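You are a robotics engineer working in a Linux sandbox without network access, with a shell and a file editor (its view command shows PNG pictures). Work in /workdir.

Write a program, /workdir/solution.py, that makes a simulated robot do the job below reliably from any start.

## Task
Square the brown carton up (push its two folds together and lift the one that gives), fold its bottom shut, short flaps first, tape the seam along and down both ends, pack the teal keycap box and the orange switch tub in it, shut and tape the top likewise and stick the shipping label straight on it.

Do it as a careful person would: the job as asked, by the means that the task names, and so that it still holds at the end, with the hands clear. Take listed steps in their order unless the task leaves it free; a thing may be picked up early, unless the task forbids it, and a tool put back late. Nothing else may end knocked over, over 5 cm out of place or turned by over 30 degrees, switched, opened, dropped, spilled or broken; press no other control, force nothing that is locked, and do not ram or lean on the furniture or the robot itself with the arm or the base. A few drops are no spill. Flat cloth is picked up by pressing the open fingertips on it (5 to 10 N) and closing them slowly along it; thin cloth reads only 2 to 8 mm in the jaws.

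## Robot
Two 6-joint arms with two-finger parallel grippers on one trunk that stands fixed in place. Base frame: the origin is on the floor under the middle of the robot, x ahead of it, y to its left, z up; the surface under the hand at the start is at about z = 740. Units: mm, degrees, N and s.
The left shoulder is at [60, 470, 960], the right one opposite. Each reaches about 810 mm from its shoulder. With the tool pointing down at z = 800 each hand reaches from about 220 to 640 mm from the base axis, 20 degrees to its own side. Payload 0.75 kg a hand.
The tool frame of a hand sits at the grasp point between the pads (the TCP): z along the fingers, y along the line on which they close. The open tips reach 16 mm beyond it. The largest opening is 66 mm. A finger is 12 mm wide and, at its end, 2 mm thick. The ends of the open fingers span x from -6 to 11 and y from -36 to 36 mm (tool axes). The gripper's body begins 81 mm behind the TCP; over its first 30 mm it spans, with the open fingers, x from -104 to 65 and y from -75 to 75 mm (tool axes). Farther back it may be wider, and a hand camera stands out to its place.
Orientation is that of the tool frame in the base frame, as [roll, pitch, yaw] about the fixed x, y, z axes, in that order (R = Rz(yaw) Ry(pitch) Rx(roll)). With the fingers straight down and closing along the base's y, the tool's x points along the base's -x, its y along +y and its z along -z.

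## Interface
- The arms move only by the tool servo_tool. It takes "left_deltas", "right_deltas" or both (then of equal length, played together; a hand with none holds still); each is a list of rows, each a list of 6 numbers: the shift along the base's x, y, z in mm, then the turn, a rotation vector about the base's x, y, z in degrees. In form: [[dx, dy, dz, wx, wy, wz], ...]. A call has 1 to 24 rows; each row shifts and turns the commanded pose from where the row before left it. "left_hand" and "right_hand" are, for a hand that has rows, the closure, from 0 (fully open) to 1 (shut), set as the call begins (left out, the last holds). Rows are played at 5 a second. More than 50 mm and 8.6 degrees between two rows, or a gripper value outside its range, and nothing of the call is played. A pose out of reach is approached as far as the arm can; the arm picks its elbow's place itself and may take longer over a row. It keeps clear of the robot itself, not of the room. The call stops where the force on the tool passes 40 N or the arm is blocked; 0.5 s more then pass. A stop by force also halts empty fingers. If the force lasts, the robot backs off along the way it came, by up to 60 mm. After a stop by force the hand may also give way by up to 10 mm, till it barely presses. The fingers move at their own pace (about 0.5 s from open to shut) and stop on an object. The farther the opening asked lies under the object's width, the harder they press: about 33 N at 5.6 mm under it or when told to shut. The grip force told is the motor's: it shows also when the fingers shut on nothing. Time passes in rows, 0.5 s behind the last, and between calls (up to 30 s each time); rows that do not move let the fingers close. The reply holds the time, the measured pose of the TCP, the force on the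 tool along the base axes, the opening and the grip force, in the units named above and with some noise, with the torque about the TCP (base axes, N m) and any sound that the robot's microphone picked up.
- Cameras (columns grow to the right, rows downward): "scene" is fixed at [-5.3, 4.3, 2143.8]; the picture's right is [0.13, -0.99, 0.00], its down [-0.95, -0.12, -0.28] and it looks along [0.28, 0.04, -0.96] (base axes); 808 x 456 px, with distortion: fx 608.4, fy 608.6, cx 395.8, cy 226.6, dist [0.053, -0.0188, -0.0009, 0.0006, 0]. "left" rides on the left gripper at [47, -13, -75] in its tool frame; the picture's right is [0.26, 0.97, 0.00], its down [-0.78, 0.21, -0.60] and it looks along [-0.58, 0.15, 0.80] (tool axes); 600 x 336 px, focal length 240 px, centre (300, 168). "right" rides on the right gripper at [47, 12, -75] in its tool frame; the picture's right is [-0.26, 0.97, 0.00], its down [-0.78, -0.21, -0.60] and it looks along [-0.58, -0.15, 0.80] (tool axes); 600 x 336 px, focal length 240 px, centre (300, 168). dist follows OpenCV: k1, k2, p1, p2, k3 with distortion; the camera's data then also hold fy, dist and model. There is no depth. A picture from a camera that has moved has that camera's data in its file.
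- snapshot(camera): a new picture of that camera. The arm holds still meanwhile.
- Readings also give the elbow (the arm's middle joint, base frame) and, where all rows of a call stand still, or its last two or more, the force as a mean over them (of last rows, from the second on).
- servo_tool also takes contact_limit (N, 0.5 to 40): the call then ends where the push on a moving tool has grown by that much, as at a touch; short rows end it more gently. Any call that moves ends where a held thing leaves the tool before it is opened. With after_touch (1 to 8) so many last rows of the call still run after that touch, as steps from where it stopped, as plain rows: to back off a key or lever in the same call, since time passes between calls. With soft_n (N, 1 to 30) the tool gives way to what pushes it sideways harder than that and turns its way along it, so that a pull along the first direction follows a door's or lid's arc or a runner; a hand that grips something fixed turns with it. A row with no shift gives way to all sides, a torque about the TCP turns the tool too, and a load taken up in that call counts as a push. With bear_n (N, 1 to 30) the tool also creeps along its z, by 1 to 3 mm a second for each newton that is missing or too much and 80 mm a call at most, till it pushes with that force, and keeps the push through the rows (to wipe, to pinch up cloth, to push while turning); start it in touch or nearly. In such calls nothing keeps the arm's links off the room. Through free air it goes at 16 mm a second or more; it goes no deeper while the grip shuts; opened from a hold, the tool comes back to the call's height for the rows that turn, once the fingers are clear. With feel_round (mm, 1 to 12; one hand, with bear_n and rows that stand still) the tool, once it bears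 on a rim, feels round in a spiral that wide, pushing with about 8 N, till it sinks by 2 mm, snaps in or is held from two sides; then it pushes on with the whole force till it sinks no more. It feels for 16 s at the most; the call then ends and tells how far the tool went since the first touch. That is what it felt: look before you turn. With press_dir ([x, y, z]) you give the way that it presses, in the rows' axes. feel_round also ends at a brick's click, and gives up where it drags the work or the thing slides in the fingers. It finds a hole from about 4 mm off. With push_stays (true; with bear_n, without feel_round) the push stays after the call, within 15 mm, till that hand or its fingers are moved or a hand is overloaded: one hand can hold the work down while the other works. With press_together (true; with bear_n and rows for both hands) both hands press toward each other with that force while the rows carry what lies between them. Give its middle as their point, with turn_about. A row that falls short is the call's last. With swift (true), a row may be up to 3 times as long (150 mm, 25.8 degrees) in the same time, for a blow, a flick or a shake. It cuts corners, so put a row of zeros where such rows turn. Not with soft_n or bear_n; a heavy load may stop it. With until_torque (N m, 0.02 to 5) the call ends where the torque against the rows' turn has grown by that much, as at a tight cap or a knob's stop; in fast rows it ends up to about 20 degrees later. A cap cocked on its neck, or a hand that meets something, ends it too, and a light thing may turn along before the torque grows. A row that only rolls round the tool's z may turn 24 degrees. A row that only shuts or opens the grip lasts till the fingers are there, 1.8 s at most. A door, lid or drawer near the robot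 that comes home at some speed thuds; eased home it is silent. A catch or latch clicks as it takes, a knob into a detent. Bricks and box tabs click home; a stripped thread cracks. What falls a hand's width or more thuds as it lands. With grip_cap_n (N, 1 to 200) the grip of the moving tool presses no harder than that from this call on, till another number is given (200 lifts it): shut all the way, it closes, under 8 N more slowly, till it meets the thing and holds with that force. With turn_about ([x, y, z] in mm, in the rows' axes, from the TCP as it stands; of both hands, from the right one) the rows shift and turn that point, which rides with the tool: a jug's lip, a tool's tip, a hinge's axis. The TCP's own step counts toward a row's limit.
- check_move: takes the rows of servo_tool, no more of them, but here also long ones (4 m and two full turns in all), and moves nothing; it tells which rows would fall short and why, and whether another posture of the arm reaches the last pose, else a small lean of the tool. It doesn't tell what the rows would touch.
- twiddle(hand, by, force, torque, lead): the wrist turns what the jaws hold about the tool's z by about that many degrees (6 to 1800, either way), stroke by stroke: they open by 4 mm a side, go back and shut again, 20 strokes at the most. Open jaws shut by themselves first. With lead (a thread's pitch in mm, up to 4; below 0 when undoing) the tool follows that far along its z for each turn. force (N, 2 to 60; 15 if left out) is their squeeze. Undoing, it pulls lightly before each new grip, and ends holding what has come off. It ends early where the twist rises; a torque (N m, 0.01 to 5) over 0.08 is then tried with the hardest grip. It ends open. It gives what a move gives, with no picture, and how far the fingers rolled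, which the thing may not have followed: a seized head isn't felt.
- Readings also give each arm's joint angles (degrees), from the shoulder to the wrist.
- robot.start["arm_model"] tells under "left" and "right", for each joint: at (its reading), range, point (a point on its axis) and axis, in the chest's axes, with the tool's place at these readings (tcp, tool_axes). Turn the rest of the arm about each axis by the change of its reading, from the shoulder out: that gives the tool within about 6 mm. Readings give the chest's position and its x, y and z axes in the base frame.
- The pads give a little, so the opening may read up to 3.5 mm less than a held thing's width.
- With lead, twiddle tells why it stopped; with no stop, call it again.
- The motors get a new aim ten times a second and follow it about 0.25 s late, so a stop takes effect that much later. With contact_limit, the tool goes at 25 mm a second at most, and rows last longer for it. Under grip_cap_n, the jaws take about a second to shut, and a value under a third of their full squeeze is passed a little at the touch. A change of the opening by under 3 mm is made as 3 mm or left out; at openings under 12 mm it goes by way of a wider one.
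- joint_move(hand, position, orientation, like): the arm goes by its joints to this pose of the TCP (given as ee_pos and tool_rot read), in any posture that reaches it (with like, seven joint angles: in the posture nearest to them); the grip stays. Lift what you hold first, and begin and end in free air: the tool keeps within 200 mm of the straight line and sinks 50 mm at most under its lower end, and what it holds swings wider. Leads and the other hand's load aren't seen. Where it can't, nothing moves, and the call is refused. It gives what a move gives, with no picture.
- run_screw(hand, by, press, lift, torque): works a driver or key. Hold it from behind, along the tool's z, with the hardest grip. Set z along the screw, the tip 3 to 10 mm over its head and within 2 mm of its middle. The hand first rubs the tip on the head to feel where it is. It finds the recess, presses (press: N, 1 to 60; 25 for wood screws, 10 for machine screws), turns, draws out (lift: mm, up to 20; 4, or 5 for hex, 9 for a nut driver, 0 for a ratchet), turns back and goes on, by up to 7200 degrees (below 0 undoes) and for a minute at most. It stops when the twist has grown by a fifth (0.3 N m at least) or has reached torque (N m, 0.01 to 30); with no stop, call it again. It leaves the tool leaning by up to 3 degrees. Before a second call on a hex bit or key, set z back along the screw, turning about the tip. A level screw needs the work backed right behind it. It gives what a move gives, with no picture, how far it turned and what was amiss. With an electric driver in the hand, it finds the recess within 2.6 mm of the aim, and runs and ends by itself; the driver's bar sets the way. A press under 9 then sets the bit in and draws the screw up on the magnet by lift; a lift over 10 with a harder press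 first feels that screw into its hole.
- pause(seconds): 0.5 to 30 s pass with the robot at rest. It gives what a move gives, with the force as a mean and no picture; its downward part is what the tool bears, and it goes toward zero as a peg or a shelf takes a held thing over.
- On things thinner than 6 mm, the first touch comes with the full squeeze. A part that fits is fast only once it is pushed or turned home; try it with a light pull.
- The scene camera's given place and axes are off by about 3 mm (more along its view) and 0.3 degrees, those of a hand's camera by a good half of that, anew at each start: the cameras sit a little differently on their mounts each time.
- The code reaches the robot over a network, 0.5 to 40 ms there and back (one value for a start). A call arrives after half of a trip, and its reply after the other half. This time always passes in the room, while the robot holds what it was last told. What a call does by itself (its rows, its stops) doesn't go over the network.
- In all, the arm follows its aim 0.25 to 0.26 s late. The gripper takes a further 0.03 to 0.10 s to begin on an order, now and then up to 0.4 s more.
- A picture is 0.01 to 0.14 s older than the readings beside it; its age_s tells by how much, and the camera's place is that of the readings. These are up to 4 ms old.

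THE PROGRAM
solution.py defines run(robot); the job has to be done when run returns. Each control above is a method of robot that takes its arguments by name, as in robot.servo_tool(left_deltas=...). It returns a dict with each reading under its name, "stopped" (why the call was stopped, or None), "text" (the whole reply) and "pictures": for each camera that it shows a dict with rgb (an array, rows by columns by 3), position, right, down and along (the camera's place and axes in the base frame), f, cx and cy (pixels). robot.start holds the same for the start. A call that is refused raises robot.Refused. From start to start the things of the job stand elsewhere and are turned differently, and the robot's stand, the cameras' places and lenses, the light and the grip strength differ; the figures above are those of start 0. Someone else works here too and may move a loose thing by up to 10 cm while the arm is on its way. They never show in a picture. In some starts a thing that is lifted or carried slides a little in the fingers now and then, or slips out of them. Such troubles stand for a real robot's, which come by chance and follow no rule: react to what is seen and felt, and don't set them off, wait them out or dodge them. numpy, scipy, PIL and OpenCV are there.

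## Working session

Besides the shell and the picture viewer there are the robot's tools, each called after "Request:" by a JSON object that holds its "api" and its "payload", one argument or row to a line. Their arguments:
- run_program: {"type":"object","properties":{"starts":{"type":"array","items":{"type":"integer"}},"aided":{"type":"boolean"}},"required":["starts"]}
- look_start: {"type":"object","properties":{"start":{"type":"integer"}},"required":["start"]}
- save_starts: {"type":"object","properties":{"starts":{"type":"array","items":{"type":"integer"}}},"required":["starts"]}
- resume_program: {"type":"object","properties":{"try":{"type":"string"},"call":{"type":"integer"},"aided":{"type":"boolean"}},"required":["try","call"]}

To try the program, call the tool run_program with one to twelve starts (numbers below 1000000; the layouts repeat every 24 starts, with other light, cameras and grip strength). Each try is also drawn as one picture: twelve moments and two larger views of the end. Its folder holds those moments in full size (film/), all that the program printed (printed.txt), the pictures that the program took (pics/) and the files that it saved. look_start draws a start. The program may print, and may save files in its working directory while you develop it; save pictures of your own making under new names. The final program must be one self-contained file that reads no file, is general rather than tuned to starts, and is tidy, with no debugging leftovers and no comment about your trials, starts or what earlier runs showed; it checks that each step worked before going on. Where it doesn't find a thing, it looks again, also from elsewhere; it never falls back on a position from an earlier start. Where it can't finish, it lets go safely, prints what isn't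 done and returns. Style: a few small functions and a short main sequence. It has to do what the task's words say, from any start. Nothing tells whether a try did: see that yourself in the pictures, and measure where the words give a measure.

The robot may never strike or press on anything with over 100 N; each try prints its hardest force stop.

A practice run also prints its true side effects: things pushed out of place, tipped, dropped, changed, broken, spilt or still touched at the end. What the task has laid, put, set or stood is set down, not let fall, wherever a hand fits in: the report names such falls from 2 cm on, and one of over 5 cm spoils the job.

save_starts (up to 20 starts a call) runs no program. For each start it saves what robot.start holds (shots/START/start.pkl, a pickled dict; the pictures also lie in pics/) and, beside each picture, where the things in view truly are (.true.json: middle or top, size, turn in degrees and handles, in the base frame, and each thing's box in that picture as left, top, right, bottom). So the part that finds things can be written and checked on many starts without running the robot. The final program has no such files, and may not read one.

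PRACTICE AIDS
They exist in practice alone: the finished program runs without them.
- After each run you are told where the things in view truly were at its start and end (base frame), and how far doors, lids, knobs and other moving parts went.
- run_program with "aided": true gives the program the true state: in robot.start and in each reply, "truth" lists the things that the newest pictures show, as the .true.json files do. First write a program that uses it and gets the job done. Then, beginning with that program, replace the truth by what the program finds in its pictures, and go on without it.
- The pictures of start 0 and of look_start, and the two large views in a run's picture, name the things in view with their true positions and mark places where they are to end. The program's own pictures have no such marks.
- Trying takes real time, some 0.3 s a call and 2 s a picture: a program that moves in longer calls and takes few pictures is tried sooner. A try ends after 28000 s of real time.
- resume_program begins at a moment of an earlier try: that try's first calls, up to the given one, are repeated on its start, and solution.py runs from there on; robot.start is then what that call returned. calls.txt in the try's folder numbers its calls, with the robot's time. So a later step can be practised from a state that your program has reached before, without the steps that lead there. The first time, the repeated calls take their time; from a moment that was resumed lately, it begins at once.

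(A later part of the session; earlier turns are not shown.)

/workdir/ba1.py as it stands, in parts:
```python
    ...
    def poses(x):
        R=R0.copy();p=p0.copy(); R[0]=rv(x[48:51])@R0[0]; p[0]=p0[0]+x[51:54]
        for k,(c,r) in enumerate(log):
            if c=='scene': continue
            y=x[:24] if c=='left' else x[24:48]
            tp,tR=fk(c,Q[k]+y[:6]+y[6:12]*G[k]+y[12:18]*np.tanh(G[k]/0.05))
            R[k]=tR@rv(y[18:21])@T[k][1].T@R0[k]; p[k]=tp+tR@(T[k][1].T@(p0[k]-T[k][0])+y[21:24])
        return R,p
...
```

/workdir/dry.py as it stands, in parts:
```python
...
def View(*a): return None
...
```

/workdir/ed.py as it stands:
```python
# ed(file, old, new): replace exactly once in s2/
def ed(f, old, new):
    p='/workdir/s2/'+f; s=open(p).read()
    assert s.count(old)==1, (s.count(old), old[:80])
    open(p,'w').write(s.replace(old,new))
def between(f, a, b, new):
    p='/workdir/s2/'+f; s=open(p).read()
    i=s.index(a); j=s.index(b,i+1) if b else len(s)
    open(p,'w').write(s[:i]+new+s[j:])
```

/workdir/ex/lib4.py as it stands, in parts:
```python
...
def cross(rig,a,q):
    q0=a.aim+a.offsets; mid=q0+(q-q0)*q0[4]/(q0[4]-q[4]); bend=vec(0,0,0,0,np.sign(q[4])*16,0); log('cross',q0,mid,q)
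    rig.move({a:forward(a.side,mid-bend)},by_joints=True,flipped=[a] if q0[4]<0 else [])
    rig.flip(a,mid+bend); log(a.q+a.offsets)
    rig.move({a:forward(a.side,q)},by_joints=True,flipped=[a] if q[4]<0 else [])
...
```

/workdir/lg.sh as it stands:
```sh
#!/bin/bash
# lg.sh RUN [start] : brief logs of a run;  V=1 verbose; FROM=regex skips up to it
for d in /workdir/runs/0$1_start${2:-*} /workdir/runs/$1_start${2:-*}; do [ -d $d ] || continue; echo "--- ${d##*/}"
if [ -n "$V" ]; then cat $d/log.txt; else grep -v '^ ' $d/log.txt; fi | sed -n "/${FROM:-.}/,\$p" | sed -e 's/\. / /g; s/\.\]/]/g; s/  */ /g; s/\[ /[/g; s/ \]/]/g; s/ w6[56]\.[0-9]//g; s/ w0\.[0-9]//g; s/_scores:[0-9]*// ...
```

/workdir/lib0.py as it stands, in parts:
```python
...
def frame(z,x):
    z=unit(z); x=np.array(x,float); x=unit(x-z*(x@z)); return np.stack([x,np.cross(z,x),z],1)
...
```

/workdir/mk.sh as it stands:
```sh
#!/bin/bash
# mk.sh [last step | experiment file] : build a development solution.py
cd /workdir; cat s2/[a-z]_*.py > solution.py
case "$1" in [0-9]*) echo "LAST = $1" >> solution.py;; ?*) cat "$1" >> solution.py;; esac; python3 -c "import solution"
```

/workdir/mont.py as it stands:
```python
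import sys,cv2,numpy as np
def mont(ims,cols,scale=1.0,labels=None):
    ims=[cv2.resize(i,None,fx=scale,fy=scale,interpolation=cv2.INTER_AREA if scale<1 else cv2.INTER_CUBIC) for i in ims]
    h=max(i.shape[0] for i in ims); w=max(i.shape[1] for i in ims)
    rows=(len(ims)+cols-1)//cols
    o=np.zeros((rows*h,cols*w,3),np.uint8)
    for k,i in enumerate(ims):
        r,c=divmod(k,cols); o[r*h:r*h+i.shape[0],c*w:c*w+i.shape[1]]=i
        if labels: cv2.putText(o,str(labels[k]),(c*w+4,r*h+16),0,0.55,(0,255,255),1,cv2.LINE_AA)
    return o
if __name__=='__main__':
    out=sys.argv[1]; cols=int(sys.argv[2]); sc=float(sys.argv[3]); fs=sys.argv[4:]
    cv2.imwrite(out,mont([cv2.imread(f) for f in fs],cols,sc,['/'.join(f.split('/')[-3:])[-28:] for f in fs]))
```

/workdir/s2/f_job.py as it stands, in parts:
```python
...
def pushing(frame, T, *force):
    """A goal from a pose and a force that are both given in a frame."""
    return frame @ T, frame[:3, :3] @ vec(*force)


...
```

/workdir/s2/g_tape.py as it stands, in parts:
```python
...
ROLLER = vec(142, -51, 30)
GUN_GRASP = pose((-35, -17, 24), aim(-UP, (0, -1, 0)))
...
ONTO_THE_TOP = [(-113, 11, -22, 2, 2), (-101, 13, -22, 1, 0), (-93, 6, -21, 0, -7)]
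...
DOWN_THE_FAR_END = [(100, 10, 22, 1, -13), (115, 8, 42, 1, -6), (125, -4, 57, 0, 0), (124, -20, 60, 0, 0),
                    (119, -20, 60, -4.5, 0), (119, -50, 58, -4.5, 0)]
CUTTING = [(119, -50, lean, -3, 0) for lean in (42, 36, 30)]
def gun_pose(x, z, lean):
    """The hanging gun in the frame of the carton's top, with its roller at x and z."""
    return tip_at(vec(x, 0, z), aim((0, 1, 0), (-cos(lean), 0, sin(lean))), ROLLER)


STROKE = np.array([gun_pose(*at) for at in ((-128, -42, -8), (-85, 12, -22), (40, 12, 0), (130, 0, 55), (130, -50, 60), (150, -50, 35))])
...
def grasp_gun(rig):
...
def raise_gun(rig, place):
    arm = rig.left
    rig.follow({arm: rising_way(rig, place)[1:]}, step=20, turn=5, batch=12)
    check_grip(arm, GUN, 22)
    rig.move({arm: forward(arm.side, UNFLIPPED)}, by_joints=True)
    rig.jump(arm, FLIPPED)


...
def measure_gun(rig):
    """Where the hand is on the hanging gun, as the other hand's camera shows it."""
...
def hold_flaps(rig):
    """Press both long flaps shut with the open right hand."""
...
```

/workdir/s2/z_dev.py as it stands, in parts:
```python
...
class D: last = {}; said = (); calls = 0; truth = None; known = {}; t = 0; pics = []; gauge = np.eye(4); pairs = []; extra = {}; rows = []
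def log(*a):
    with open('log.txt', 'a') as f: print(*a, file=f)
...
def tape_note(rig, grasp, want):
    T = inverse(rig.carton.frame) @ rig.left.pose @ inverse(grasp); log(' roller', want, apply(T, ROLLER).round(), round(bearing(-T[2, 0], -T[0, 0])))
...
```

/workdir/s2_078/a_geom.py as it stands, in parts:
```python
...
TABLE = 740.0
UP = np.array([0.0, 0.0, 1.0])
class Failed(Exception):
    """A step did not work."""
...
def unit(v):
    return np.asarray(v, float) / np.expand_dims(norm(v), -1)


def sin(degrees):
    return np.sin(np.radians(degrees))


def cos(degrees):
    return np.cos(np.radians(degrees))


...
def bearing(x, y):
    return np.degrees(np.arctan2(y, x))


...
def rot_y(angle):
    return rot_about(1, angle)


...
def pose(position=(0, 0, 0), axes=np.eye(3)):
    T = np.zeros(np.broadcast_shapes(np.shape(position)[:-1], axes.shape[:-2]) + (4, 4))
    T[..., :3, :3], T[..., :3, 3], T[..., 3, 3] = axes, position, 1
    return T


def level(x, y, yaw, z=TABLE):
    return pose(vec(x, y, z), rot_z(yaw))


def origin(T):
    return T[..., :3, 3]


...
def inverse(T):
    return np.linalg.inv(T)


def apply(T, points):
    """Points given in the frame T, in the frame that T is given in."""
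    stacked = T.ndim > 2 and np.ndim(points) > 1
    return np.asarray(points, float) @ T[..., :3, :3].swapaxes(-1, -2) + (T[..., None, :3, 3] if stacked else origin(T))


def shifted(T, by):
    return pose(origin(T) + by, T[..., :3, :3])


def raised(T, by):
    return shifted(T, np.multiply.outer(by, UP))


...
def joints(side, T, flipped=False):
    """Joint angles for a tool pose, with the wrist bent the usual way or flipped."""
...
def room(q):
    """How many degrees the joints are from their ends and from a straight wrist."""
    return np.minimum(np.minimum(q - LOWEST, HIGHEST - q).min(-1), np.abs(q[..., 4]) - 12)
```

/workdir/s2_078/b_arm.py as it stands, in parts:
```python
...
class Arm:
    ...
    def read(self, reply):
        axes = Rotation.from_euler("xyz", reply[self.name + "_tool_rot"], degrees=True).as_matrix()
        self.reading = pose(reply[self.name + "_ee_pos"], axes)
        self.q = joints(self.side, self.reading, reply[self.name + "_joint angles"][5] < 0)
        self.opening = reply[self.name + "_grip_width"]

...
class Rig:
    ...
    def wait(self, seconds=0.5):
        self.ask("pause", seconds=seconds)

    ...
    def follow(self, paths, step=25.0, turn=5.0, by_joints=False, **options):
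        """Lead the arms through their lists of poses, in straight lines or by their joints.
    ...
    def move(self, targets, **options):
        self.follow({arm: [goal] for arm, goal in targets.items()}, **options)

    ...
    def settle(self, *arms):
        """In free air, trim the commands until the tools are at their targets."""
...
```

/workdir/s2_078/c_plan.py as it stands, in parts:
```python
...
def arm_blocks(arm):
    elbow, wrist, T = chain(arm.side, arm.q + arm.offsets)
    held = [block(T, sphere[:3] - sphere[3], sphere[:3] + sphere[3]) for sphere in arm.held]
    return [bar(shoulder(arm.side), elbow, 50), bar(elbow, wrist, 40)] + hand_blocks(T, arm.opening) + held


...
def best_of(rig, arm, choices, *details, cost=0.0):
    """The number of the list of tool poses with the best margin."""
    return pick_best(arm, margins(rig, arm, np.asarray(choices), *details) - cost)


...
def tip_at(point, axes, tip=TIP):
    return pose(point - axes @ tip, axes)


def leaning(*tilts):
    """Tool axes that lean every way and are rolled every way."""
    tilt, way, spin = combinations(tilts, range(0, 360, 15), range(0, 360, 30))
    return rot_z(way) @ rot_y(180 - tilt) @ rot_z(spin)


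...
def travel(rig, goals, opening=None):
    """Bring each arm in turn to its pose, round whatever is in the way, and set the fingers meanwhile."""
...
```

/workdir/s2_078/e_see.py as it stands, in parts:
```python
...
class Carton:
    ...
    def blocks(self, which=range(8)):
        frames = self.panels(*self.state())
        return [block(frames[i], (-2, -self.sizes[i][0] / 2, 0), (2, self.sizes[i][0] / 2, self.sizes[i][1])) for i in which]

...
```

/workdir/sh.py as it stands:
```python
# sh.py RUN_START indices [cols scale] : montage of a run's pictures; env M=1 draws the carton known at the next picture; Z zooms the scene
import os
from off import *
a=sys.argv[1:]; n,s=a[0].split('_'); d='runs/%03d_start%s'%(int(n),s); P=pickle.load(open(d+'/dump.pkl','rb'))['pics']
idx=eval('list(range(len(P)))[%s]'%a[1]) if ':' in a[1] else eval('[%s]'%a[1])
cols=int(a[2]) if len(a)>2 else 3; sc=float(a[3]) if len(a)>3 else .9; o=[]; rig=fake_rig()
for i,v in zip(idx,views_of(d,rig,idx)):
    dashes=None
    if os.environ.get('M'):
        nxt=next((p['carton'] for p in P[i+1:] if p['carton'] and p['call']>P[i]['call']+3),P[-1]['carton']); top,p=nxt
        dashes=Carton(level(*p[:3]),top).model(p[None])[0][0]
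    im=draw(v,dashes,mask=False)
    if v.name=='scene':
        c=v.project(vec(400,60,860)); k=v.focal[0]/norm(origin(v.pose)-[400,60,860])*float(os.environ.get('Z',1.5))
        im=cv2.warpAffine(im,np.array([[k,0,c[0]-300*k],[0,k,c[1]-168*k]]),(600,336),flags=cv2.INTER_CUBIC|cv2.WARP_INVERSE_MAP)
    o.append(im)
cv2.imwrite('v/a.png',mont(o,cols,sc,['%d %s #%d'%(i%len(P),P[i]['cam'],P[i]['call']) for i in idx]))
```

View /workdir/v/a.png

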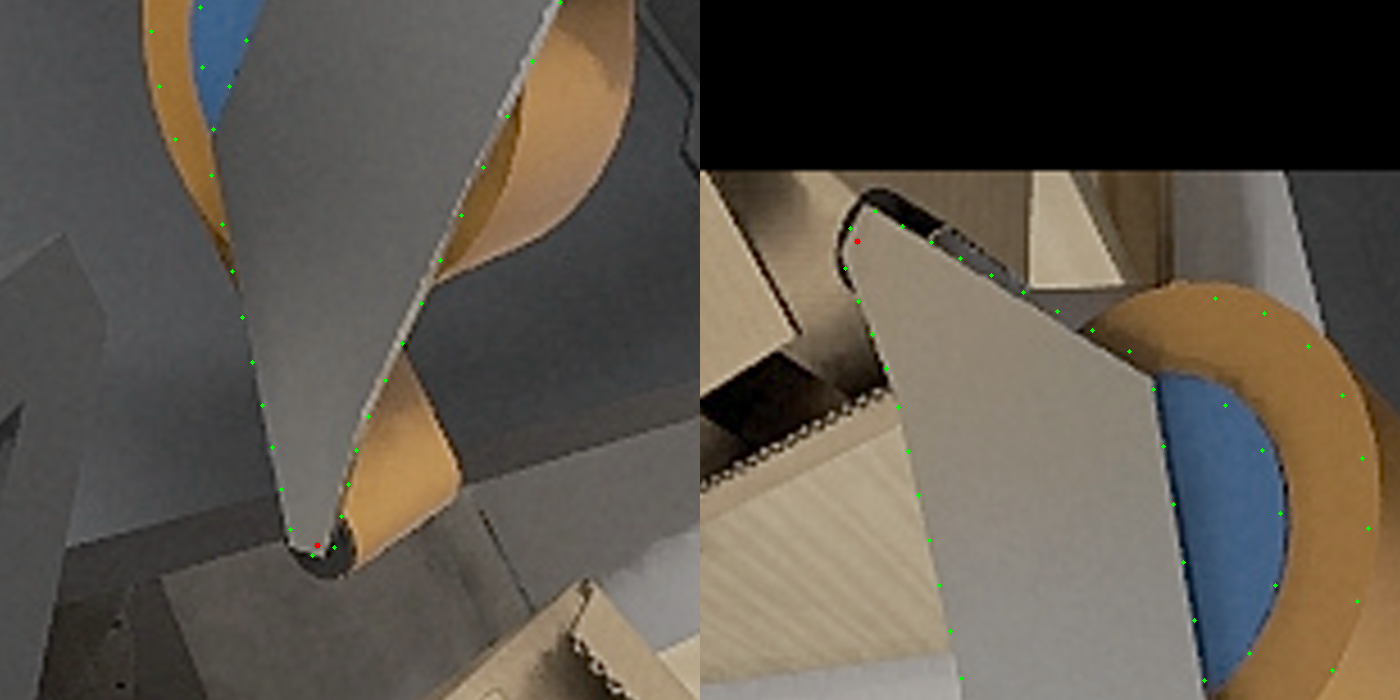

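```bash
cd /workdir; cat > /tmp/e.py <<'EOF'
from ed import *
between('z_dev.py', 'def tape_note(', 'class Counting:', '''def tape_note(rig, grasp, want):
    T = inverse(rig.carton.frame) @ rig.left.pose @ inverse(grasp); s = ''
    for t in D.truth or []:
        if t['name'] == 'blue tape gun':
            c, h = apply(inverse(rig.carton.frame) @ D.gauge, [t['centre'], t['handles'][0]]); u = unit(c - h); v = unit(np.cross((0, 1, 0), u))
            a = bearing(93, 17); x, y = cos(a) * u - sin(a) * v, sin(a) * u + cos(a) * v; s = 'T%s%d' % ((c + 142 * x - 51 * y).round(), round(bearing(-x[2], -x[0])))
    log(' roller', want, apply(T, ROLLER).round(), round(bearing(-T[2, 0], -T[0, 0])), s, 'w%.1f' % rig.left.opening)
''')
EOF
python3 /tmp/e.py
cat > tp.sh <<'EOF'
#!/bin/bash
# tp.sh RUN [start]: roller path and sounds
for d in /workdir/runs/0$1_start${2:-*} /workdir/runs/$1_start${2:-*}; do [ -d $d ] || continue; echo "--- ${d##*/}"; grep "^ roller\|heard\|^gun \|^seam\|^tape" $d/log.txt | sed -E "s/^ #.*heard: ([a-z, ]*).*/<\1>/; s/ roller \(([^)]*)\)/(\1)/; s/\. / /g; s/\.\]/]/g; s/  +/ /g; s/\[ /[/g; s/, /,/g; s/\] -?[0-9]+ /]/; s/\) \[/)[/; s/rip/r/g; s/ w(21\.[6-9]|22\.[01])//" | tr '\n' ' ' | sed 's/gun q/\ngun q/g; s/ tape /\ntape /g'; echo; done
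EOF
cat > ex/t1.py <<'EOF'

def run_tape(rig, grasp):
    (left, right), carton = rig.arms, rig.carton
    def lead(stations, step=6, pic=False):
        for x, z, lean, forward_push, upward_push in stations:
            rig.move({left: pushing(carton.frame, gun_pose(x, z, lean) @ grasp, forward_push, 0, upward_push)}, step=step)
            tape_note(rig, grasp, (x, z, lean, forward_push, upward_push))
            if pic: View(rig, right)
    held = hold_flaps(rig); View(rig)
    lead([(-140, 20, -5, 0, 0), (-130, -36, -5, 0, 0)], step=15)
    rig.settle(left); rig.heard = ""
    for push in (2.5, 4):
        lead([(-118, -36, -5, push, 0)])
        if "rip" in rig.heard: break
    lead([(-119, -20, -5, 2.5, 0), (-119, -5, -5, 2.5, 0), (-116, 16, -2, 0, 0), (-98, 17, 5, 0, 0), (-98, 9, 9, 0, -14)])
    rig.move({right: raised(held, 60)}, step=12)
    rig.move({right: shifted(held, 60 * UP - 170 * carton.frame[:3, 1])})
    lead([(-50, 10, 10, 1, -17), (40, 10, 10, 1, -17), (85, 10, 11, 1, -17)], step=10)
    axes = leaning(10, 20, 30, 40); at = apply(carton.frame, (-5, -52, 0)); poses = tip_at(at, axes)
    eye = poses @ right.eye; look = unit(apply(carton.frame, (112, 0, 0)) - origin(eye))
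    cost = 200 * np.maximum(0.85 - (look * eye[:, :3, 2]).sum(1), 0)
    i = best_of(rig, right, np.stack([poses, raised(poses, 40)], 1), [carton.blocks(range(4)) + arm_blocks(left)] * 2, cost=cost); log('cost', cost[i])
    travel(rig, {right: raised(poses[i], 40)}, 0); rig.move({right: raised(poses[i], 12)}); rig.move({right: (poses[i], -16 * UP)}, step=6)
    View(rig, right)
    lead(DOWN_THE_FAR_END + CUTTING + [(150, -50, 35, 0, 0), (160, 90, 10, 0, 0)], pic=True)
    raise Failed('end')

def experiment(rig):
    place = grasp_gun(rig); raise_gun(rig, place); run_tape(rig, measure_gun(rig))
EOF
./mk.sh ex/t1.py
```

```text
(no output)
```

Request:
{"api": "resume_program", "payload": {
  "try": "083_start4",
  "call": 353,
  "aided": true
}}

```text
start 4: the program ran to its end; ended at 620 s after 47 calls; force stops 0; side effects: parcel back bottom is still touched; parcel front bottom is still touched; parcel gun is still touched; picture: runs/084_start4/film.png
truly, at the start (base frame, mm): teal keycap box middle [411.0, -232.0, 756.0], turned -144.0 degrees; brown carton inside top [414.0, 258.0, 818.0], turned -54.0 degrees; orange switch tub middle [457.0, -50.0, 771.0], turned 177.0 degrees; shipping label middle [634.0, -122.0, 815.0], turned -101.0 degrees; brown carton left bottom flap middle [363.0, 259.0, 748.0], turned to 0.0 degrees (shut 90.0, open 0.0); brown carton left wall middle [428.0, 306.0, 748.0], turned to 2.0 degrees (shut 90.0, open 0.0); brown carton front bottom flap middle [378.0, 232.0, 742.0], turned to 0.0 degrees (shut 90.0, open 0.0); brown carton left top flap middle [493.0, 353.0, 748.0], turned to 0.0 degrees (shut 90.0, open 0.0); brown carton front top flap middle [513.0, 331.0, 742.0], turned to 0.0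 degrees (shut 90.0, open 0.0); brown carton back bottom flap middle [466.0, 111.0, 751.0], turned to 0.0 degrees (shut 90.0, open 0.0); brown carton back wall middle [534.0, 160.0, 751.0], turned to 178.0 degrees (shut 90.0, open 0.0); brown carton back top flap middle [602.0, 209.0, 751.0], turned to 0.0 degrees (shut 90.0, open 0.0); blue tape gun middle [504.0, 537.0, 769.0], turned 11.0 degrees
truly, at the end (base frame, mm): brown carton middle [374.0, 83.0, 861.0], turned -162.0 degrees; teal keycap box middle [419.0, -338.0, 756.0], turned 179.0 degrees; brown carton inside top [397.0, 10.0, 901.0], turned -162.0 degrees; orange switch tub middle [580.0, -338.0, 771.0], turned 135.0 degrees; shipping label middle [634.0, -122.0, 815.0], turned -101.0 degrees; brown carton left bottom flap middle [459.0, 31.0, 903.0], turned to 90.0 degrees (shut 90.0, open 0.0); brown carton front bottom flap middle [386.0, 46.0, 907.0], turned to 90.3 degrees (shut 90.0, open 0.0); brown carton back bottom flap middle [403.0, -29.0, 907.0], turned to 90.3 degrees (shut 90.0, open 0.0); blue tape gun middle [267.0, -33.0, 1067.0], turned -151.0 degrees; brown carton right bottom flap middle [329.0, -14.0, 903.0], turned to 90.0 degrees (shut 90.0, open 0.0); brown carton back wall middle [414.0, -66.0, 861.0], turned to 92.6 degrees (shut 90.0, open 0.0); brown carton right wall middle [292.0, -24.0, 861.0], turned to 87.4 degrees (shut 90.0, open 0.0); brown carton left top flap middle [496.0, 41.0, 781.0], turned to 0.3 degrees (shut 90.0, open 0.0); brown carton back top flap middle [414.0, -66.0, 778.0], turned to -0.5 degrees (shut 90.0, open 0.0); brown carton right top flap middle [292.0, -24.0, 781.0], turned to -0.0 degrees (shut 90.0, open 0.0); label feeder middle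 [666.0, -128.0, 777.0], turned -101.0 degrees
truly, parts that move: brown carton left bottom flap turns from 90 (shut) to 0 (open) degrees: 0 at the start, 0 to 109.1 on the way, 90 at the end; brown carton left wall turns from 90 (shut) to 0 (open) degrees: 2 at the start, 2 to 91.4 on the way, 88.2 at the end; brown carton front bottom flap turns from 90 (shut) to 0 (open) degrees: 0 at the start, -6.4 to 90.3 on the way, 90.3 at the end; brown carton left top flap turns from 90 (shut) to 0 (open) degrees: 0 at the start, 0 to 0.3 on the way, 0.3 at the end; brown carton front top flap turns from 90 (shut) to 0 (open) degrees: 0 at the start, -0.8 to 3.8 on the way, 1.7 at the end; brown carton back bottom flap turns from 90 (shut) to 0 (open) degrees: 0 at the start, -0.6 to 90.3 on the way, 90.3 at the end; brown carton back wall turns from 90 (shut) to 0 (open) degrees: 178 at the start, 88.6 to 178 on the way, 92.6 at the end; brown carton back top flap turns from 90 (shut) to 0 (open) degrees: 0 at the start, -1.5 to 1.3 on the way, -0.5 at the end
```

```bash
cd /workdir; ./tp.sh 84; V=1 W=160 ./lg.sh 84 | sed -E 's/ (lw|rw|bw|lbf|rbf|ftf|fbf|bbf)=[-0-9]+//g' | tail -16; python3 sh.py 84_4 -5: 3
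```

```text
--- 084_start4

gun q0.43 [1.5 2.2 -4.4 0.9 -8.9 0.1] true [8.4 0.2 -0.6] roller err [-1.3 -2.5 2.8] seam [0 0.1 -0.2] 0.37 height 1 (-140,20,-5,0,0)[-140 3 16]T[-141 0 14]-5 (-130,-36,-5,0,0)[-131 3 -39]T[-132 1 -41]-5 (-118,-36,-5,2.5,0)[-119 -2 -33]T[-121 -3 -35]-5 (-118,-36,-5,4,0)[-112 -3 -32]T[-120 -4 -36]-4 w22.4 (-119,-20,-5,2.5,0)[-111 0 -21]T[-122 -3 -26]-2 w22.6 (-119,-5,-5,2.5,0)[-111 1 -6]T[-123 -5 -11]-2 w22.6 (-116,16,-2,0,0)[-114 -0 16]T[-117 -10 13]-2 (-98,17,5,0,0)[-97 -0 18]T[-101 -8 15]6 
 roller (-118, -36, -5, 2.5, 0) [-119 -2 -33] -5 T[-121 -3 -35]-5 w21.9
 #392 run_tape:2267 l[246 -48 1049] e[3 0 4] F[-4 0 -8] w22.4 slip[8 0 -1] C374,83,-162
 roller (-118, -36, -5, 4, 0) [-112 -3 -32] -6 T[-120 -4 -36]-4 w22.4
 #393 run_tape:2269 l[248 -46 1060] e[7 2 -1] F[0 0 -10] w22.6 slip[8 0 -1] C374,83,-162
 roller (-119, -20, -5, 2.5, 0) [-111 0 -21] -5 T[-122 -3 -26]-2 w22.6
 #394 run_tape:2269 l[248 -47 1075] e[6 2 -1] F[-2 -1 -9] w22.6 slip[9 0 0] C374,83,-162
 roller (-119, -5, -5, 2.5, 0) [-111 1 -6] -6 T[-123 -5 -11]-2 w22.6
 #395 run_tape:2269 l[255 -44 1099] e[2 1 0] F[0 0 -8] w21.9 slip[11 -1 0] C374,83,-162
 roller (-116, 16, -2, 0, 0) [-114 -0 16] -2 T[-117 -10 13]-2 w21.9
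 #396 run_tape:2269 l[292 -33 1105] e[1 1 1] F[-5 6 -4] w21.9 slip[10 -1 -1] C374,83,-162
 roller (-98, 17, 5, 0, 0) [-97 -0 18] 5 T[-101 -8 15]6 w21.9
 #397 run_tape:2269 l[295 -32 1101] e[-8 -2 3] F[-4 5 -2] w21.9 slip[11 -1 -1] C374,83,-162
TROUBLE run a move fell short (out of reach) #397 [('experiment', 2283), ('run_tape', 2269)]
 #398 PIC 8 scene
 #399 PIC 9 left
 #400 PIC 10 right
```

View /workdir/v/a.png

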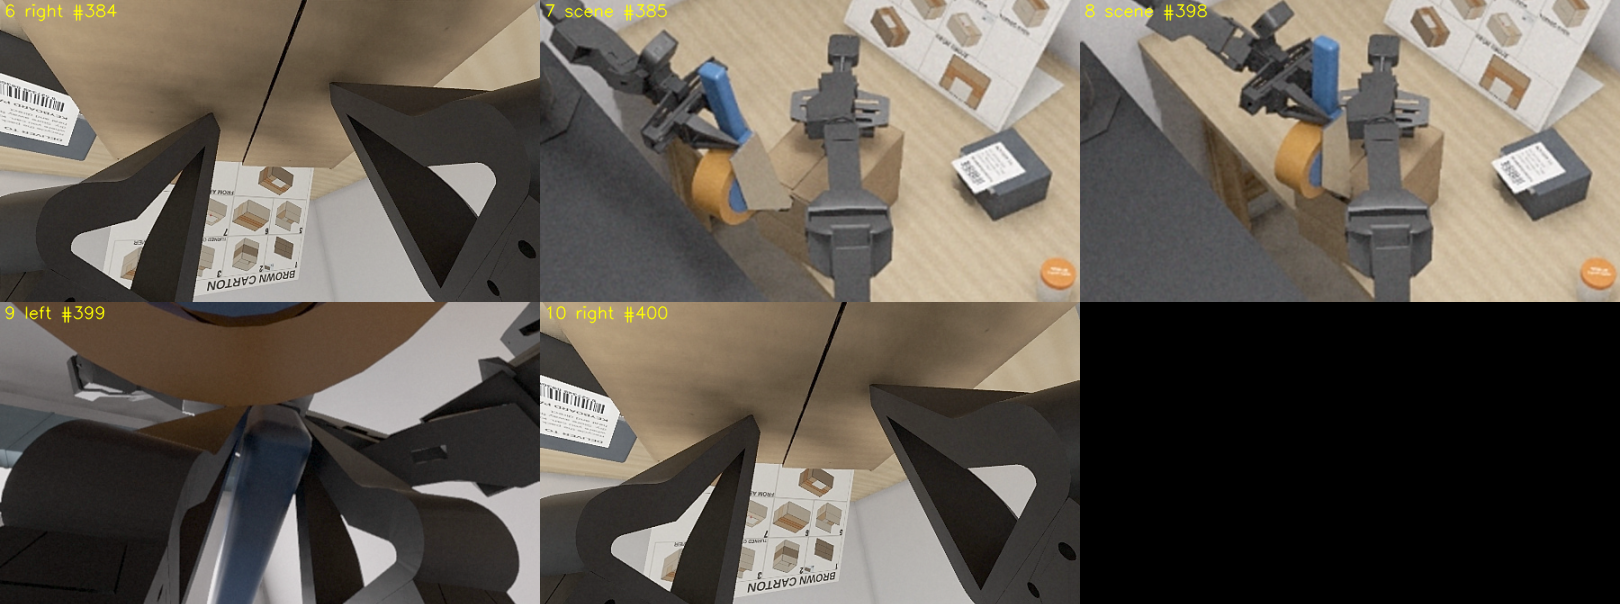

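```bash
cd /workdir; for r in 069 070 071 072 073 074 075 076 077 078 079 080; do for d in runs/${r}_start*; do grep -q '^ roller' $d/log.txt 2>/dev/null && { echo -n "${d##*/} grip $(grep -o 'grip [0-9.]*' $d/log.txt | tail -1) "; grep "^ roller\|heard\|run_tape.* l\[" $d/log.txt | awk '/^ #/{w=""; if (match($0,/ w2[0-9]\.[0-9]/)) w=substr($0,RSTART+2,RLENGTH-2); h=""; if (match($0,/heard: [a-z, ]*/)) h="<" substr($0,RSTART+7,RLENGTH-7) ">"; next} /^ roller/{s=$0; sub(/ roller /,"",s); gsub(/\. +/," ",s); gsub(/\.\]/,"]",s); gsub(/, /,",",s); gsub(/  +/," ",s); if (s ~ /^\(-1(1[0-9]|2[0-9]|0[0-9])|^\(-[6-9][0-9]/) printf "%s w%s%s | ", s, w, h}' | sed 's/rip/r/g' | cut -c1-620; echo; }; done; done
```

```text
069_start0 grip  (-118,-42,-6) [-119 -0 -44] -7 w22.0<r> | (-117,-20,-10) [-113 -1 -15] -11 w22.3 | (-117,0,-15) [-107 -4 12] -17 w22.3<r> | (-113,11,-20) [-98 -1 17] -21 w21.8 | (-103,15,-22) [-96 -2 19] -22 w21.8 | (-85,12,-22) [-86 -1 12] -22 w21.8<r> | 

069_start1 grip  (-118,-42,-6) [-118 -0 -43] -7 w22.0<r> | (-117,-20,-10) [-114 -4 -14] -11 w22.0 | (-117,0,-15) [-102 -7 12] -17 w21.7<r> | (-113,11,-20) [-101 -4 19] -21 w21.7 | (-103,15,-22) [-99 -6 20] -22 w21.7 | (-85,12,-22) [-91 -2 11] -21 w21.7<r> | (-118,-42,-6) [-117 1 -44] -7 w22.0<r> | (-117,-20,-10) [-115 0 -17] -11 w22.0<r> | (-117,0,-15) [-105 -2 8] -17 w22.0<r> | (-113,11,-20) [-103 0 15] -21 w22.0 | (-103,15,-22) [-100 -1 16] -22 w21.7 | (-85,12,-22) [-86 3 9] -21 w21.7 | 

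069_start6 grip  (-118,-42,-6) [-113 -16 -4] -7 w23.1 | (-118,-42,-6) [-103 -16 -7] -8 w23.1 | (-118,-42,-6) [-94 -14 -5] -8 w23.1 | (-118,-42,-6) [-107 -13 -12] -8 w23.4 | 

071_start2 grip  (-118,-42,-6) [-118 -2 -38] -7 w21.9<r> | (-117,-20,-10) [-114 -2 -14] -11 w22.2 | (-117,0,-15) [-106 -5 15] -17 w21.9<r> | (-113,11,-20) [-102 -1 22] -22 w21.9 | (-103,15,-22) [-100 -2 24] -22 w21.9 | (-85,12,-22) [-89 -1 14] -21 w21.9 | 

071_start3 grip  (-118,-42,-6) [-117 -2 -40] -6 w21.9 | (-118,-42,-6) [-115 -3 -38] -6 w21.9<r> | (-117,-20,-10) [-115 -5 -13] -10 w21.9 | (-117,0,-15) [-109 -6 10] -16 w21.9<r> | (-113,11,-20) [-100 -4 19] -21 w21.9 | (-103,15,-22) [-95 -2 20] -22 w21.9 | (-85,12,-22) [-90 -2 14] -21 w21.9 | 

071_start4 grip  (-118,-42,-6) [-115 -0 -41] -6 w22.3 | (-118,-42,-6) [-110 1 -41] -7 w22.7 | (-118,-42,-6) [-109 1 -43] -7 w22.7 | (-118,-42,-6) [-110 1 -41] -7 w22.8 | (-118,-42,-6) [-108 1 -43] -7 w22.8 | 

071_start5 grip  (-118,-42,-6) [-118 -3 -39] -6 w21.8 | (-118,-42,-6) [-116 -0 -39] -6 w22.0<r> | (-117,-20,-10) [-117 -3 -15] -10 w21.8 | (-117,0,-15) [-112 -6 8] -16 w22.0 | (-113,11,-20) [-101 -5 19] -21 w21.8 | (-103,15,-22) [-97 -5 23] -23 w21.8 | (-85,12,-22) [-93 -3 14] -21 w21.8<r> | (-118,-42,-6) [-114 1 -44] -7 w21.8 | (-118,-42,-6) [-114 1 -42] -6 w21.8<r> | (-117,-20,-10) [-115 -2 -19] -11 w21.8 | (-117,0,-15) [-112 -4 5] -16 w21.8 | (-113,11,-20) [-101 -4 16] -21 w21.8 | (-103,15,-22) [-98 -4 21] -23 w21.8 | (-85,12,-22) [-88 -1 13] -22 w21.8<r> | (-118,-42,-6) [-115 0 -45] -6 w21.8 | (-118,-42,-6) [-115 0 -42] -6 w2

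071_start6 grip  (-118,-42,-6) [-114 0 -42] -7 w22.2 | (-118,-42,-6) [-111 0 -39] -7 w22.5 | (-118,-42,-6) [-109 1 -42] -7 w22.5 | (-118,-42,-6) [-110 -0 -40] -7 w22.8 | 

075_start0 grip  (-118,-42,-6) [-117 3 -44] -7 w22.0<r> | (-117,-20,-10) [-112 0 -13] -11 w22.3 | (-117,0,-15) [-106 -2 10] -17 w22.3 | (-113,11,-20) [-101 -1 16] -22 w21.8 | (-103,15,-22) [-99 1 14] -22 w21.8 | (-85,12,-22) [-85 1 11] -21 w21.8<r> | 

075_start2 grip  (-118,-42,-6) [-117 -0 -45] -7 w21.9<r> | (-117,-20,-10) [-113 -3 -13] -11 w22.2 | (-117,0,-15) [-107 -4 12] -17 w21.9 | (-113,11,-20) [-103 -2 21] -21 w21.9 | (-103,15,-22) [-101 -3 23] -22 w21.9 | (-85,12,-22) [-92 -1 13] -21 w21.9<r> | 

075_start3 grip  (-118,-42,-6) [-116 -2 -41] -7 w21.9<r> | (-117,-20,-10) [-111 -5 -14] -11 w22.2<r> | (-117,0,-15) [-105 -5 12] -17 w22.2 | (-113,11,-20) [-97 -4 22] -21 w21.9 | (-103,15,-22) [-95 -4 24] -22 w21.9 | (-85,12,-22) [-88 -2 14] -21 w21.9<r> | 

076_start0 grip  (-118,-42,-6) [-116 2 -41] -7 w22.0<r> | (-117,-20,-10) [-111 -4 -12] -11 w22.0 | (-117,0,-15) [-105 -4 11] -17 w22.0 | (-113,11,-20) [-103 -1 18] -21 w21.8 | (-103,15,-22) [-101 -1 19] -22 w21.8 | (-85,12,-22) [-87 2 10] -21 w21.8 | 

077_start0 grip  (-118,-42,-6) [-113 -2 -39] -7 w22.0<r> | (-118,-20,-10) [-108 -3 -14] -12 w22.3 | (-118,-4,-16) [-104 -4 5] -18 w22.3<r> | (-98,5,-21) [-108 2 1] -18 w22.3 | (-85,8,-20) [-109 9 -11] -17 w22.3 | (-65,9,-8) [-71 11 -14] -6 w22.0 | 

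078_start0 grip  (-118,-42,-6) [-112 2 -45] -7 w22.0<r> | (-118,-20,-10) [-107 -2 -16] -12 w22.3 | (-117,0,-16) [-103 -2 7] -18 w22.3 | (-113,11,-20) [-102 -1 16] -21 w21.8 | (-101,13,-22) [-97 2 14] -23 w21.8 | (-93,6,-21) [-99 -1 8] -20 w21.8<r> | (-65,9,-8) [-68 1 7] -7 w21.8<r> | 

079_start4 grip  (-118,-42,-6) [-109 -2 -37] -7 w22.6 | (-118,-42,-6) [-102 -1 -37] -8 w23.1 | (-118,-42,-6) [-101 -2 -39] -8 w23.1 | (-118,-42,-6) [-102 -1 -37] -8 w23.2 | (-118,-42,-6) [-102 -2 -39] -8 w23.0 | (-118,-42,-6) [-109 -0 -40] -7 w22.4 | (-118,-42,-6) [-104 -1 -38] -7 w22.8 | (-118,-42,-6) [-102 -1 -40] -8 w22.8 | (-118,-42,-6) [-102 0 -38] -8 w23.0 | (-118,-42,-6) [-101 -0 -40] -8 w22.9 | (-118,-42,-6) [-110 1 -44] -8 w22.6 | (-118,-42,-6) [-105 0 -40] -8 w22.9 | (-118,-42,-6) [-104 -0 -42] -8 w22.8 | (-118,-42,-6) [-104 -1 -39] -8 w23.1 | (-118,-42,-6) [-103 -1 -42] -8 w23.0 | 

080_start4 grip  (-118,-42,-6,2.5,0,0) [-118 -1 -42] -7 w21.9<r> | 
```

```bash
cd /workdir; cat s2/a_geom.py | sed -n 95,177p; cat > g_.py <<'EOF'
from off import *
np.set_printoptions(precision=0)
for top in (98,170):
  frame=level(400,8,24,TABLE+top)
  for tilt in (0,15,30,45):
    G=pose(origin(GUN_GRASP),rot_y(-tilt)@GUN_GRASP[:3,:3])
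    for fl in (True,False):
        q=joints(1,frame@STROKE@G,fl); print(top,tilt,fl,'toolz',(G[:3,2]*10).round(),'room',room(q),'q4',q[:,3],'q5',q[:,4],'q6',q[:,5])
EOF
python3 g_.py
```

```text
def yaw_of(T):
    return bearing(T[..., 0, 0], T[..., 1, 0])


def inverse(T):
    return np.linalg.inv(T)


def apply(T, points):
    """Points given in the frame T, in the frame that T is given in."""
    stacked = T.ndim > 2 and np.ndim(points) > 1
    return np.asarray(points, float) @ T[..., :3, :3].swapaxes(-1, -2) + (T[..., None, :3, 3] if stacked else origin(T))


def shifted(T, by):
    return pose(origin(T) + by, T[..., :3, :3])


def raised(T, by):
    return shifted(T, np.multiply.outer(by, UP))


def aim(along, closing):
    """Tool axes with the fingers along one direction and closing near another."""
    z = unit(along)
    x = unit(np.cross(closing, z))
    return np.stack([x, np.cross(z, x), z], -1)


def difference(a, b):
    """The row that leads from pose a to pose b."""
    return np.r_[origin(b) - origin(a), Rotation.from_matrix(b[:3, :3] @ a[:3, :3].T).as_rotvec(degrees=True)]


def stepped(T, row):
    return pose(origin(T) + row[..., :3], rot(row[..., 3:]) @ T[:3, :3])


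def combinations(*ranges):
    """Every combination of some values, as one array for each range."""
    return [values.ravel() for values in np.meshgrid(*ranges, indexing="ij")]


# ---------------------------------------------------------------- the arms' kinematics

UPPER_ARM, FOREARM, HAND = vec(59.55, 0, 300), 300.0, 199.8
LOWEST, HIGHEST = vec(-175, -104, 16, -175, -105, -175), vec(175, 70, 178, 175, 126, 175)


def shoulder(side):
    return vec(60, 470 * side, 960)


def chain(side, q):
    """Elbow, wrist and tool pose at the joint angles q."""
    q = np.moveaxis(q, -1, 0)
    R = rot_z(-side * q[0]) @ rot_y(q[1])
    elbow = shoulder(side) + R @ UPPER_ARM
    R = R @ rot_y(q[2])
    wrist = elbow + FOREARM * R[..., 2]
    R = R @ rot_z(-side * q[3]) @ rot_y(q[4]) @ rot_z(-side * q[5])
    return elbow, wrist, pose(wrist + HAND * R[..., 2], R)


def forward(side, q):
    return chain(side, q)[2]


def joints(side, T, flipped=False):
    """Joint angles for a tool pose, with the wrist bent the usual way or flipped."""
    x, y, z = np.moveaxis(apply(T, (0, 0, -HAND)) - shoulder(side), -1, 0)
    upper, reach, lean = norm(UPPER_ARM), norm(vec(x, y, z)), bearing(z, np.hypot(x, y))
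    lift = lean - arccos((upper ** 2 + reach ** 2 - FOREARM ** 2) / (2 * upper * reach)) - bearing(*UPPER_ARM[::-2])
    dip = lean + arccos((FOREARM ** 2 + reach ** 2 - upper ** 2) / (2 * FOREARM * reach))
    M = (rot_z(bearing(x, y)) @ rot_y(dip)).swapaxes(-1, -2) @ T[..., :3, :3]
    sign = -1 if flipped else 1
    return vec(-side * bearing(x, y), lift, dip - lift, -side * bearing(sign * M[..., 0, 2], sign * M[..., 1, 2]),
               sign * arccos(M[..., 2, 2]), -side * bearing(-sign * M[..., 2, 0], sign * M[..., 2, 1]))


def room(q):
    """How many degrees the joints are from their ends and from a straight wrist."""
    return np.minimum(np.minimum(q - LOWEST, HIGHEST - q).min(-1), np.abs(q[..., 4]) - 12)
98 0 True toolz [  0.   0. -10.] room [40. 35. 32. 21. 13. 24.] q4 [ 12.  13. -29. -65. -62. -59.] q5 [-52. -47. -44. -53. -55. -53.] q6 [-16. -31.  21. 107. 108.  80.]
98 0 False toolz [  0.   0. -10.] room [ 7.  8. 16. 21. 13. 24.] q4 [-168. -167.  151.  115.  118.  121.] q5 [52. 47. 44. 53. 55. 53.] q6 [ 164.  149. -159.  -73.  -72. -100.]
98 15 True toolz [  3.   0. -10.] room [18. 16. 12. 16.  7. 23.] q4 [ 26.  39. -52. -89. -87. -86.] q5 [-30. -28. -24. -60. -62. -52.] q6 [-27. -54.  44. 130. 130. 103.]
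98 15 False toolz [  3.   0. -10.] room [18. 16. 12. 16.  7. 23.] q4 [-154. -141.  128.   91.   93.   94.] q5 [30. 28. 24. 60. 62. 52.] q6 [ 153.  126. -136.  -50.  -50.  -77.]
98 30 True toolz [ 5.  0. -9.] room [ 2. 11.  7. -5. -9. 19.] q4 [  82.   96. -122. -109. -105. -111.] q5 [-14. -23. -19. -77. -77. -61.] q6 [ -83. -109.  114.  159.  156.  127.]
98 30 False toolz [ 5.  0. -9.] room [ 2. 11.  7. -5. -9. 19.] q4 [-98. -84.  58.  71.  75.  69.] q5 [14. 23. 19. 77. 77. 61.] q6 [ 97.  71. -66. -21. -24. -53.]
98 45 True toolz [ 7.  0. -7.] room [15. 26. 15. -5. -7. -5.] q4 [ 149.  135. -160. -114. -111. -128.] q5 [-27. -38. -37. -92. -92. -84.] q6 [-149. -146.  152.  161.  159.  152.]
98 45 False toolz [ 7.  0. -7.] room [15. 26. 25. -5. -7. -5.] q4 [-31. -45.  20.  66.  69.  52.] q5 [27. 38. 37. 92. 92. 84.] q6 [ 31.  34. -28. -19. -21. -28.]
170 0 True toolz [  0.   0. -10.] room [29. 23. 22. 28. 21. 31.] q4 [ 15.  16. -37. -71. -67. -65.] q5 [-41. -35. -34. -49. -52. -49.] q6 [-20. -36.  32. 118. 116.  90.]
170 0 False toolz [  0.   0. -10.] room [10. 11. 22. 28. 21. 31.] q4 [-165. -164.  143.  109.  113.  115.] q5 [41. 35. 34. 49. 52. 49.] q6 [ 160.  144. -148.  -62.  -64.  -90.]
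170 15 True toolz [  3.   0. -10.] room [ 7.  8.  7. 21. 14. 29.] q4 [ 40.  61. -82. -95. -91. -93.] q5 [-19. -20. -19. -60. -61. -52.] q6 [-44. -78.  77. 141. 138. 115.]
170 15 False toolz [  3.   0. -10.] room [ 7.  8.  7. 21. 14. 29.] q4 [-140. -119.   98.   85.   89.   87.] q5 [19. 20. 19. 60. 61. 52.] q6 [ 136.  102. -103.  -39.  -42.  -65.]
170 30 True toolz [ 5.  0. -9.] room [ 5. 15. 15. -5. -5. 22.] q4 [ 126.  122. -144. -110. -106. -116.] q5 [-17. -27. -27. -80. -79. -66.] q6 [-129. -137.  138.  166.  163.  139.]
170 30 False toolz [ 5.  0. -9.] room [ 5. 15. 15. -5. -5. 22.] q4 [-54. -58.  36.  70.  74.  64.] q5 [17. 27. 27. 80. 79. 66.] q6 [ 51.  43. -42. -14. -17. -41.]
170 45 True toolz [ 7.  0. -7.] room [15. 16. 11. -5. -5. -5.] q4 [ 158.  144. -164. -114. -110. -128.] q5 [-38. -48. -49. -94. -94. -88.] q6 [-160. -159.  158.  167.  164.  157.]
170 45 False toolz [ 7.  0. -7.] room [26. 36. 37. -5. -5. -5.] q4 [-22. -36.  16.  66.  70.  52.] q5 [38. 48. 49. 94. 94. 88.] q6 [ 20.  21. -22. -13. -16. -23.]
```

```bash
cd /workdir; python3 - <<'EOF'
s=open('ex/t1.py').read()
a=s.index("    lead([(-140, 20, -5"); b=s.index("    rig.move({right: raised(held, 60)}")
s=s[:a]+'''    lead([(-140, 20, -8, 0, 0)], step=15)
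    res = []
    for lean, push in [(-22, 6), (-3, 2.5), (-16, 6), (-6, 2.5), (-12, 6), (-9, 2.5), (-16, 2.5), (-22, 2.5), (-30, 4), (-12, 4), (-16, 4)]:
        rig.move({left: carton.frame @ gun_pose(-130, -40, lean) @ grasp}, step=15); rig.heard = ""
        lead([(-118, -40, lean, push, 0)]); rig.wait(); res.append((lean, push, rig.heard))
        if "rip" in rig.heard and (lean, push) != (-16, 4):
            rig.follow({left: [carton.frame @ gun_pose(*at) @ grasp for at in ((-135, -40, lean), (-140, 35, -12))]}, step=15)
    log('RES', res)
    lead([(-118, -20, -16, 4, 2), (-117, 0, -20, 3.5, 3)] + ONTO_THE_TOP)
'''+s[b:]
s=s.replace("lead([(-50, 10, 10, 1, -17), (40","lead([(-75, 9, 0, 0, -12), (-25, 10, 10, 1, -17), (40")
open('ex/t1.py','w').write(s)
EOF
./mk.sh ex/t1.py
```

```text
(no output)
```

Request:
{"api": "resume_program", "payload": {
  "try": "083_start4",
  "call": 353,
  "aided": true
}}

```text
start 4: the program ran to its end; ended at 692 s after 110 calls; force stops 0; side effects: parcel gun is still touched; picture: runs/085_start4/film.png
truly, at the start (base frame, mm): teal keycap box middle [411.0, -232.0, 756.0], turned -144.0 degrees; brown carton inside top [414.0, 258.0, 818.0], turned -54.0 degrees; orange switch tub middle [457.0, -50.0, 771.0], turned 177.0 degrees; shipping label middle [634.0, -122.0, 815.0], turned -101.0 degrees; brown carton left bottom flap middle [363.0, 259.0, 748.0], turned to 0.0 degrees (shut 90.0, open 0.0); brown carton left wall middle [428.0, 306.0, 748.0], turned to 2.0 degrees (shut 90.0, open 0.0); brown carton front bottom flap middle [378.0, 232.0, 742.0], turned to 0.0 degrees (shut 90.0, open 0.0); brown carton left top flap middle [493.0, 353.0, 748.0], turned to 0.0 degrees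 (shut 90.0, open 0.0); brown carton front top flap middle [513.0, 331.0, 742.0], turned to 0.0 degrees (shut 90.0, open 0.0); brown carton back bottom flap middle [466.0, 111.0, 751.0], turned to 0.0 degrees (shut 90.0, open 0.0); brown carton back wall middle [534.0, 160.0, 751.0], turned to 178.0 degrees (shut 90.0, open 0.0); brown carton back top flap middle [602.0, 209.0, 751.0], turned to 0.0 degrees (shut 90.0, open 0.0); blue tape gun middle [504.0, 537.0, 769.0], turned 11.0 degrees
truly, at the end (base frame, mm): teal keycap box middle [419.0, -338.0, 756.0], turned 179.0 degrees; orange switch tub middle [580.0, -338.0, 771.0], turned 135.0 degrees; shipping label middle [634.0, -122.0, 815.0], turned -101.0 degrees; blue tape gun middle [523.0, 40.0, 1131.0], turned -122.0 degrees; brown carton right wall middle [522.0, 128.0, 861.0], turned to 87.4 degrees (shut 90.0, open 0.0); brown carton right bottom flap middle [561.0, 129.0, 904.0], turned to 88.8 degrees (shut 90.0, open 0.0); brown carton right top flap middle [522.0, 129.0, 782.0], turned to -0.0 degrees (shut 90.0, open 0.0); brown carton back wall middle [631.0, 58.0, 861.0], turned to 92.6 degrees (shut 90.0, open 0.0); brown carton back bottom flap middle [629.0, 89.0, 930.0], turned to 52.8 degrees (shut 90.0, open 0.0); brown carton back top flap middle [631.0, 59.0, 778.0], turned to 0.2 degrees (shut 90.0, open 0.0); brown carton front bottom flap middle [629.0, 182.0, 930.0], turned to 52.8 degrees (shut 90.0, open 0.0); label feeder middle [666.0, -128.0, 777.0], turned -101.0 degrees; brown carton left bottom flap middle [698.0, 141.0, 904.0], turned to 88.8 degrees (shut 90.0, open 0.0)
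truly, parts that move: brown carton left bottom flap turns from 90 (shut) to 0 (open) degrees: 0 at the start, 0 to 90 on the way, 88.8 at the end; brown carton left wall turns from 90 (shut) to 0 (open) degrees: 2 at the start, 2 to 87.4 on the way, 87.4 at the end; brown carton front bottom flap turns from 90 (shut) to 0 (open) degrees: 0 at the start, 0 to 90.3 on the way, 52.8 at the end; brown carton left top flap turns from 90 (shut) to 0 (open) degrees: 0 at the start, 0 to 3.3 on the way, 2.2 at the end; brown carton front top flap turns from 90 (shut) to 0 (open) degrees: 0 at the start, 0 to 2 on the way, 0.9 at the end; brown carton back bottom flap turns from 90 (shut) to 0 (open) degrees: 0 at the start, 0 to 90.3 on the way, 52.8 at the end; brown carton back wall turns from 90 (shut) to 0 (open) degrees: 178 at the start, 91.8 to 178 on the way, 92.6 at the end; brown carton back top flap turns from 90 (shut) to 0 (open) degrees: 0 at the start, -0.9 to 1.3 on the way, 0.2 at the end
```

```bash
cd /workdir; ./tp.sh 85;  ./lg.sh 85 | tail -5 | cut -c1-400; V=1 ./lg.sh 85 | grep -c PIC
```

```text
--- 085_start4

gun q0.44 [0 1.8 -3.2 1.2 -6.7 -0 ] true [6.5 -0.4 0.6] roller err [-0.5 -1.7 3.8] seam [0 -0.6 -0.4] 0.36 height 1 (-140,20,-8,0,0)[-140 3 15]T[-142 0 13]-8 (-118,-40,-22,6,0)[-104 3 -42]T[-121 -2 -55]-18 w23.2 (-118,-40,-3,2.5,0)[-119 1 -42]T[-121 -20 -46]-3 (-118,-40,-16,6,0)[-104 4 -42]T[-122 -21 -57]-12 w23.4 (-118,-40,-6,2.5,0)[-119 1 -42]T[-123 -21 -50]-5 (-118,-40,-12,6,0)[-104 3 -42]T[-120 -24 -56]-8 w23.3 (-118,-40,-9,2.5,0)[-119 5 -51]T[-121 -21 -62]-9 (-118,-40,-16,2.5,0)[-119 2 -45]T[-121 -24 -58]-15 (-118,-40,-22,2.5,0)[-120 2 -44]T[-122 -25 -58]-21 (-118,-40,-30,4,0)[-115 3 -44]T[-123 -24 -65]-26 w22.8 (-118,-40,-12,4,0)[-113 0 -41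]T[-121 -26 -58]-10 w22.6 (-118,-40,-16,4,0)[-114 -1 -40]T[-123 -30 -59]-13 w22.6 (-118,-20,-16,4,2)[-111 1 -17]T[-122 -28 -38]-13 w22.7 (-117,0,-20,3.5,3)[-107 -0 4]T[-122 -27 -20]-15 w23.2 (-113,11,-22,2,2)[-108 -0 14]T[-122 -27 -11]-17 w23.2 (-101,13,-22,1,0)[-107 -0 11]T[-122 -27 -13]-15 w23.2 (-93,6,-21,0,-7)[-105 4 -6]T[-121 -22 -29]-12 w23.2 (-75,9,0,0,-12)[-80 11 -17]T[-84 -19 -33]2 (-25,10,10,1,-17)[-21 12 -14]T[-27 -18 -29]10 (40,10,10,1,-17)[42 13 -14]T[35 -15 -29]10 (85,10,11,1,-17)[88 12 -14]T[82 -16 -29]11 (100,10,22,1,-13)[106 10 -10]T[99 -20 -24]20 (115,8,42,1,-6)[120 3 -5]T[108 -26 -15]40 (125,-4,57,0,0)[118 -2 -4]T[102 -30 -8]58 (124,-20,60,0,0)[116 -5 -10]T[99 -30 -13]62 (119,-20,60,-4.5,0)[98 -8 -15]T[82 -36 -19]62 (119,-50,58,-4.5,0)[99 -11 -30]T[84 -37 -34]60 (119,-50,42,-3,0)[101 -8 -45]T[87 -36 -53]45 (119,-50,36,-3,0)[100 -7 -47]T[88 -34 -57]38 (119,-50,30,-3,0)[98 -7 -51]T[88 -36 -62]32 (150,-50,35,0,0)[145 -2 -49]T[133 -30 -59]36 (160,90,10,0,0)[160 1 87]T[156 -28 73]10 
MOVED brown carton back wall ([570.0, -21.0, 861.0], 432) [614.0, -7.0, 861.0] #433 run_tape:2275 [array([-84, 49, 214], dtype=int32), array([-83, -124, 123], dtype=int32)]
cost 0.0
MOVED brown carton ([605.0, 170.0, 861.0], 454) [629.0, 209.0, 861.0] #456 run_tape:2282 [array([9, -108, 165], dtype=int32), array([-200, -221, 44], dtype=int32)]
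MOVED brown carton back wall ([644.0, 21.0, 861.0], 454) [636.0, 55.0, 861.0] #456 run_tape:2282 [array([-29, 40, 165], dtype=int32), array([-239, -72, 44], dtype=int32)]
TROUBLE run end #460 [('experiment', 2286), ('run_tape', 2283)]
23
```

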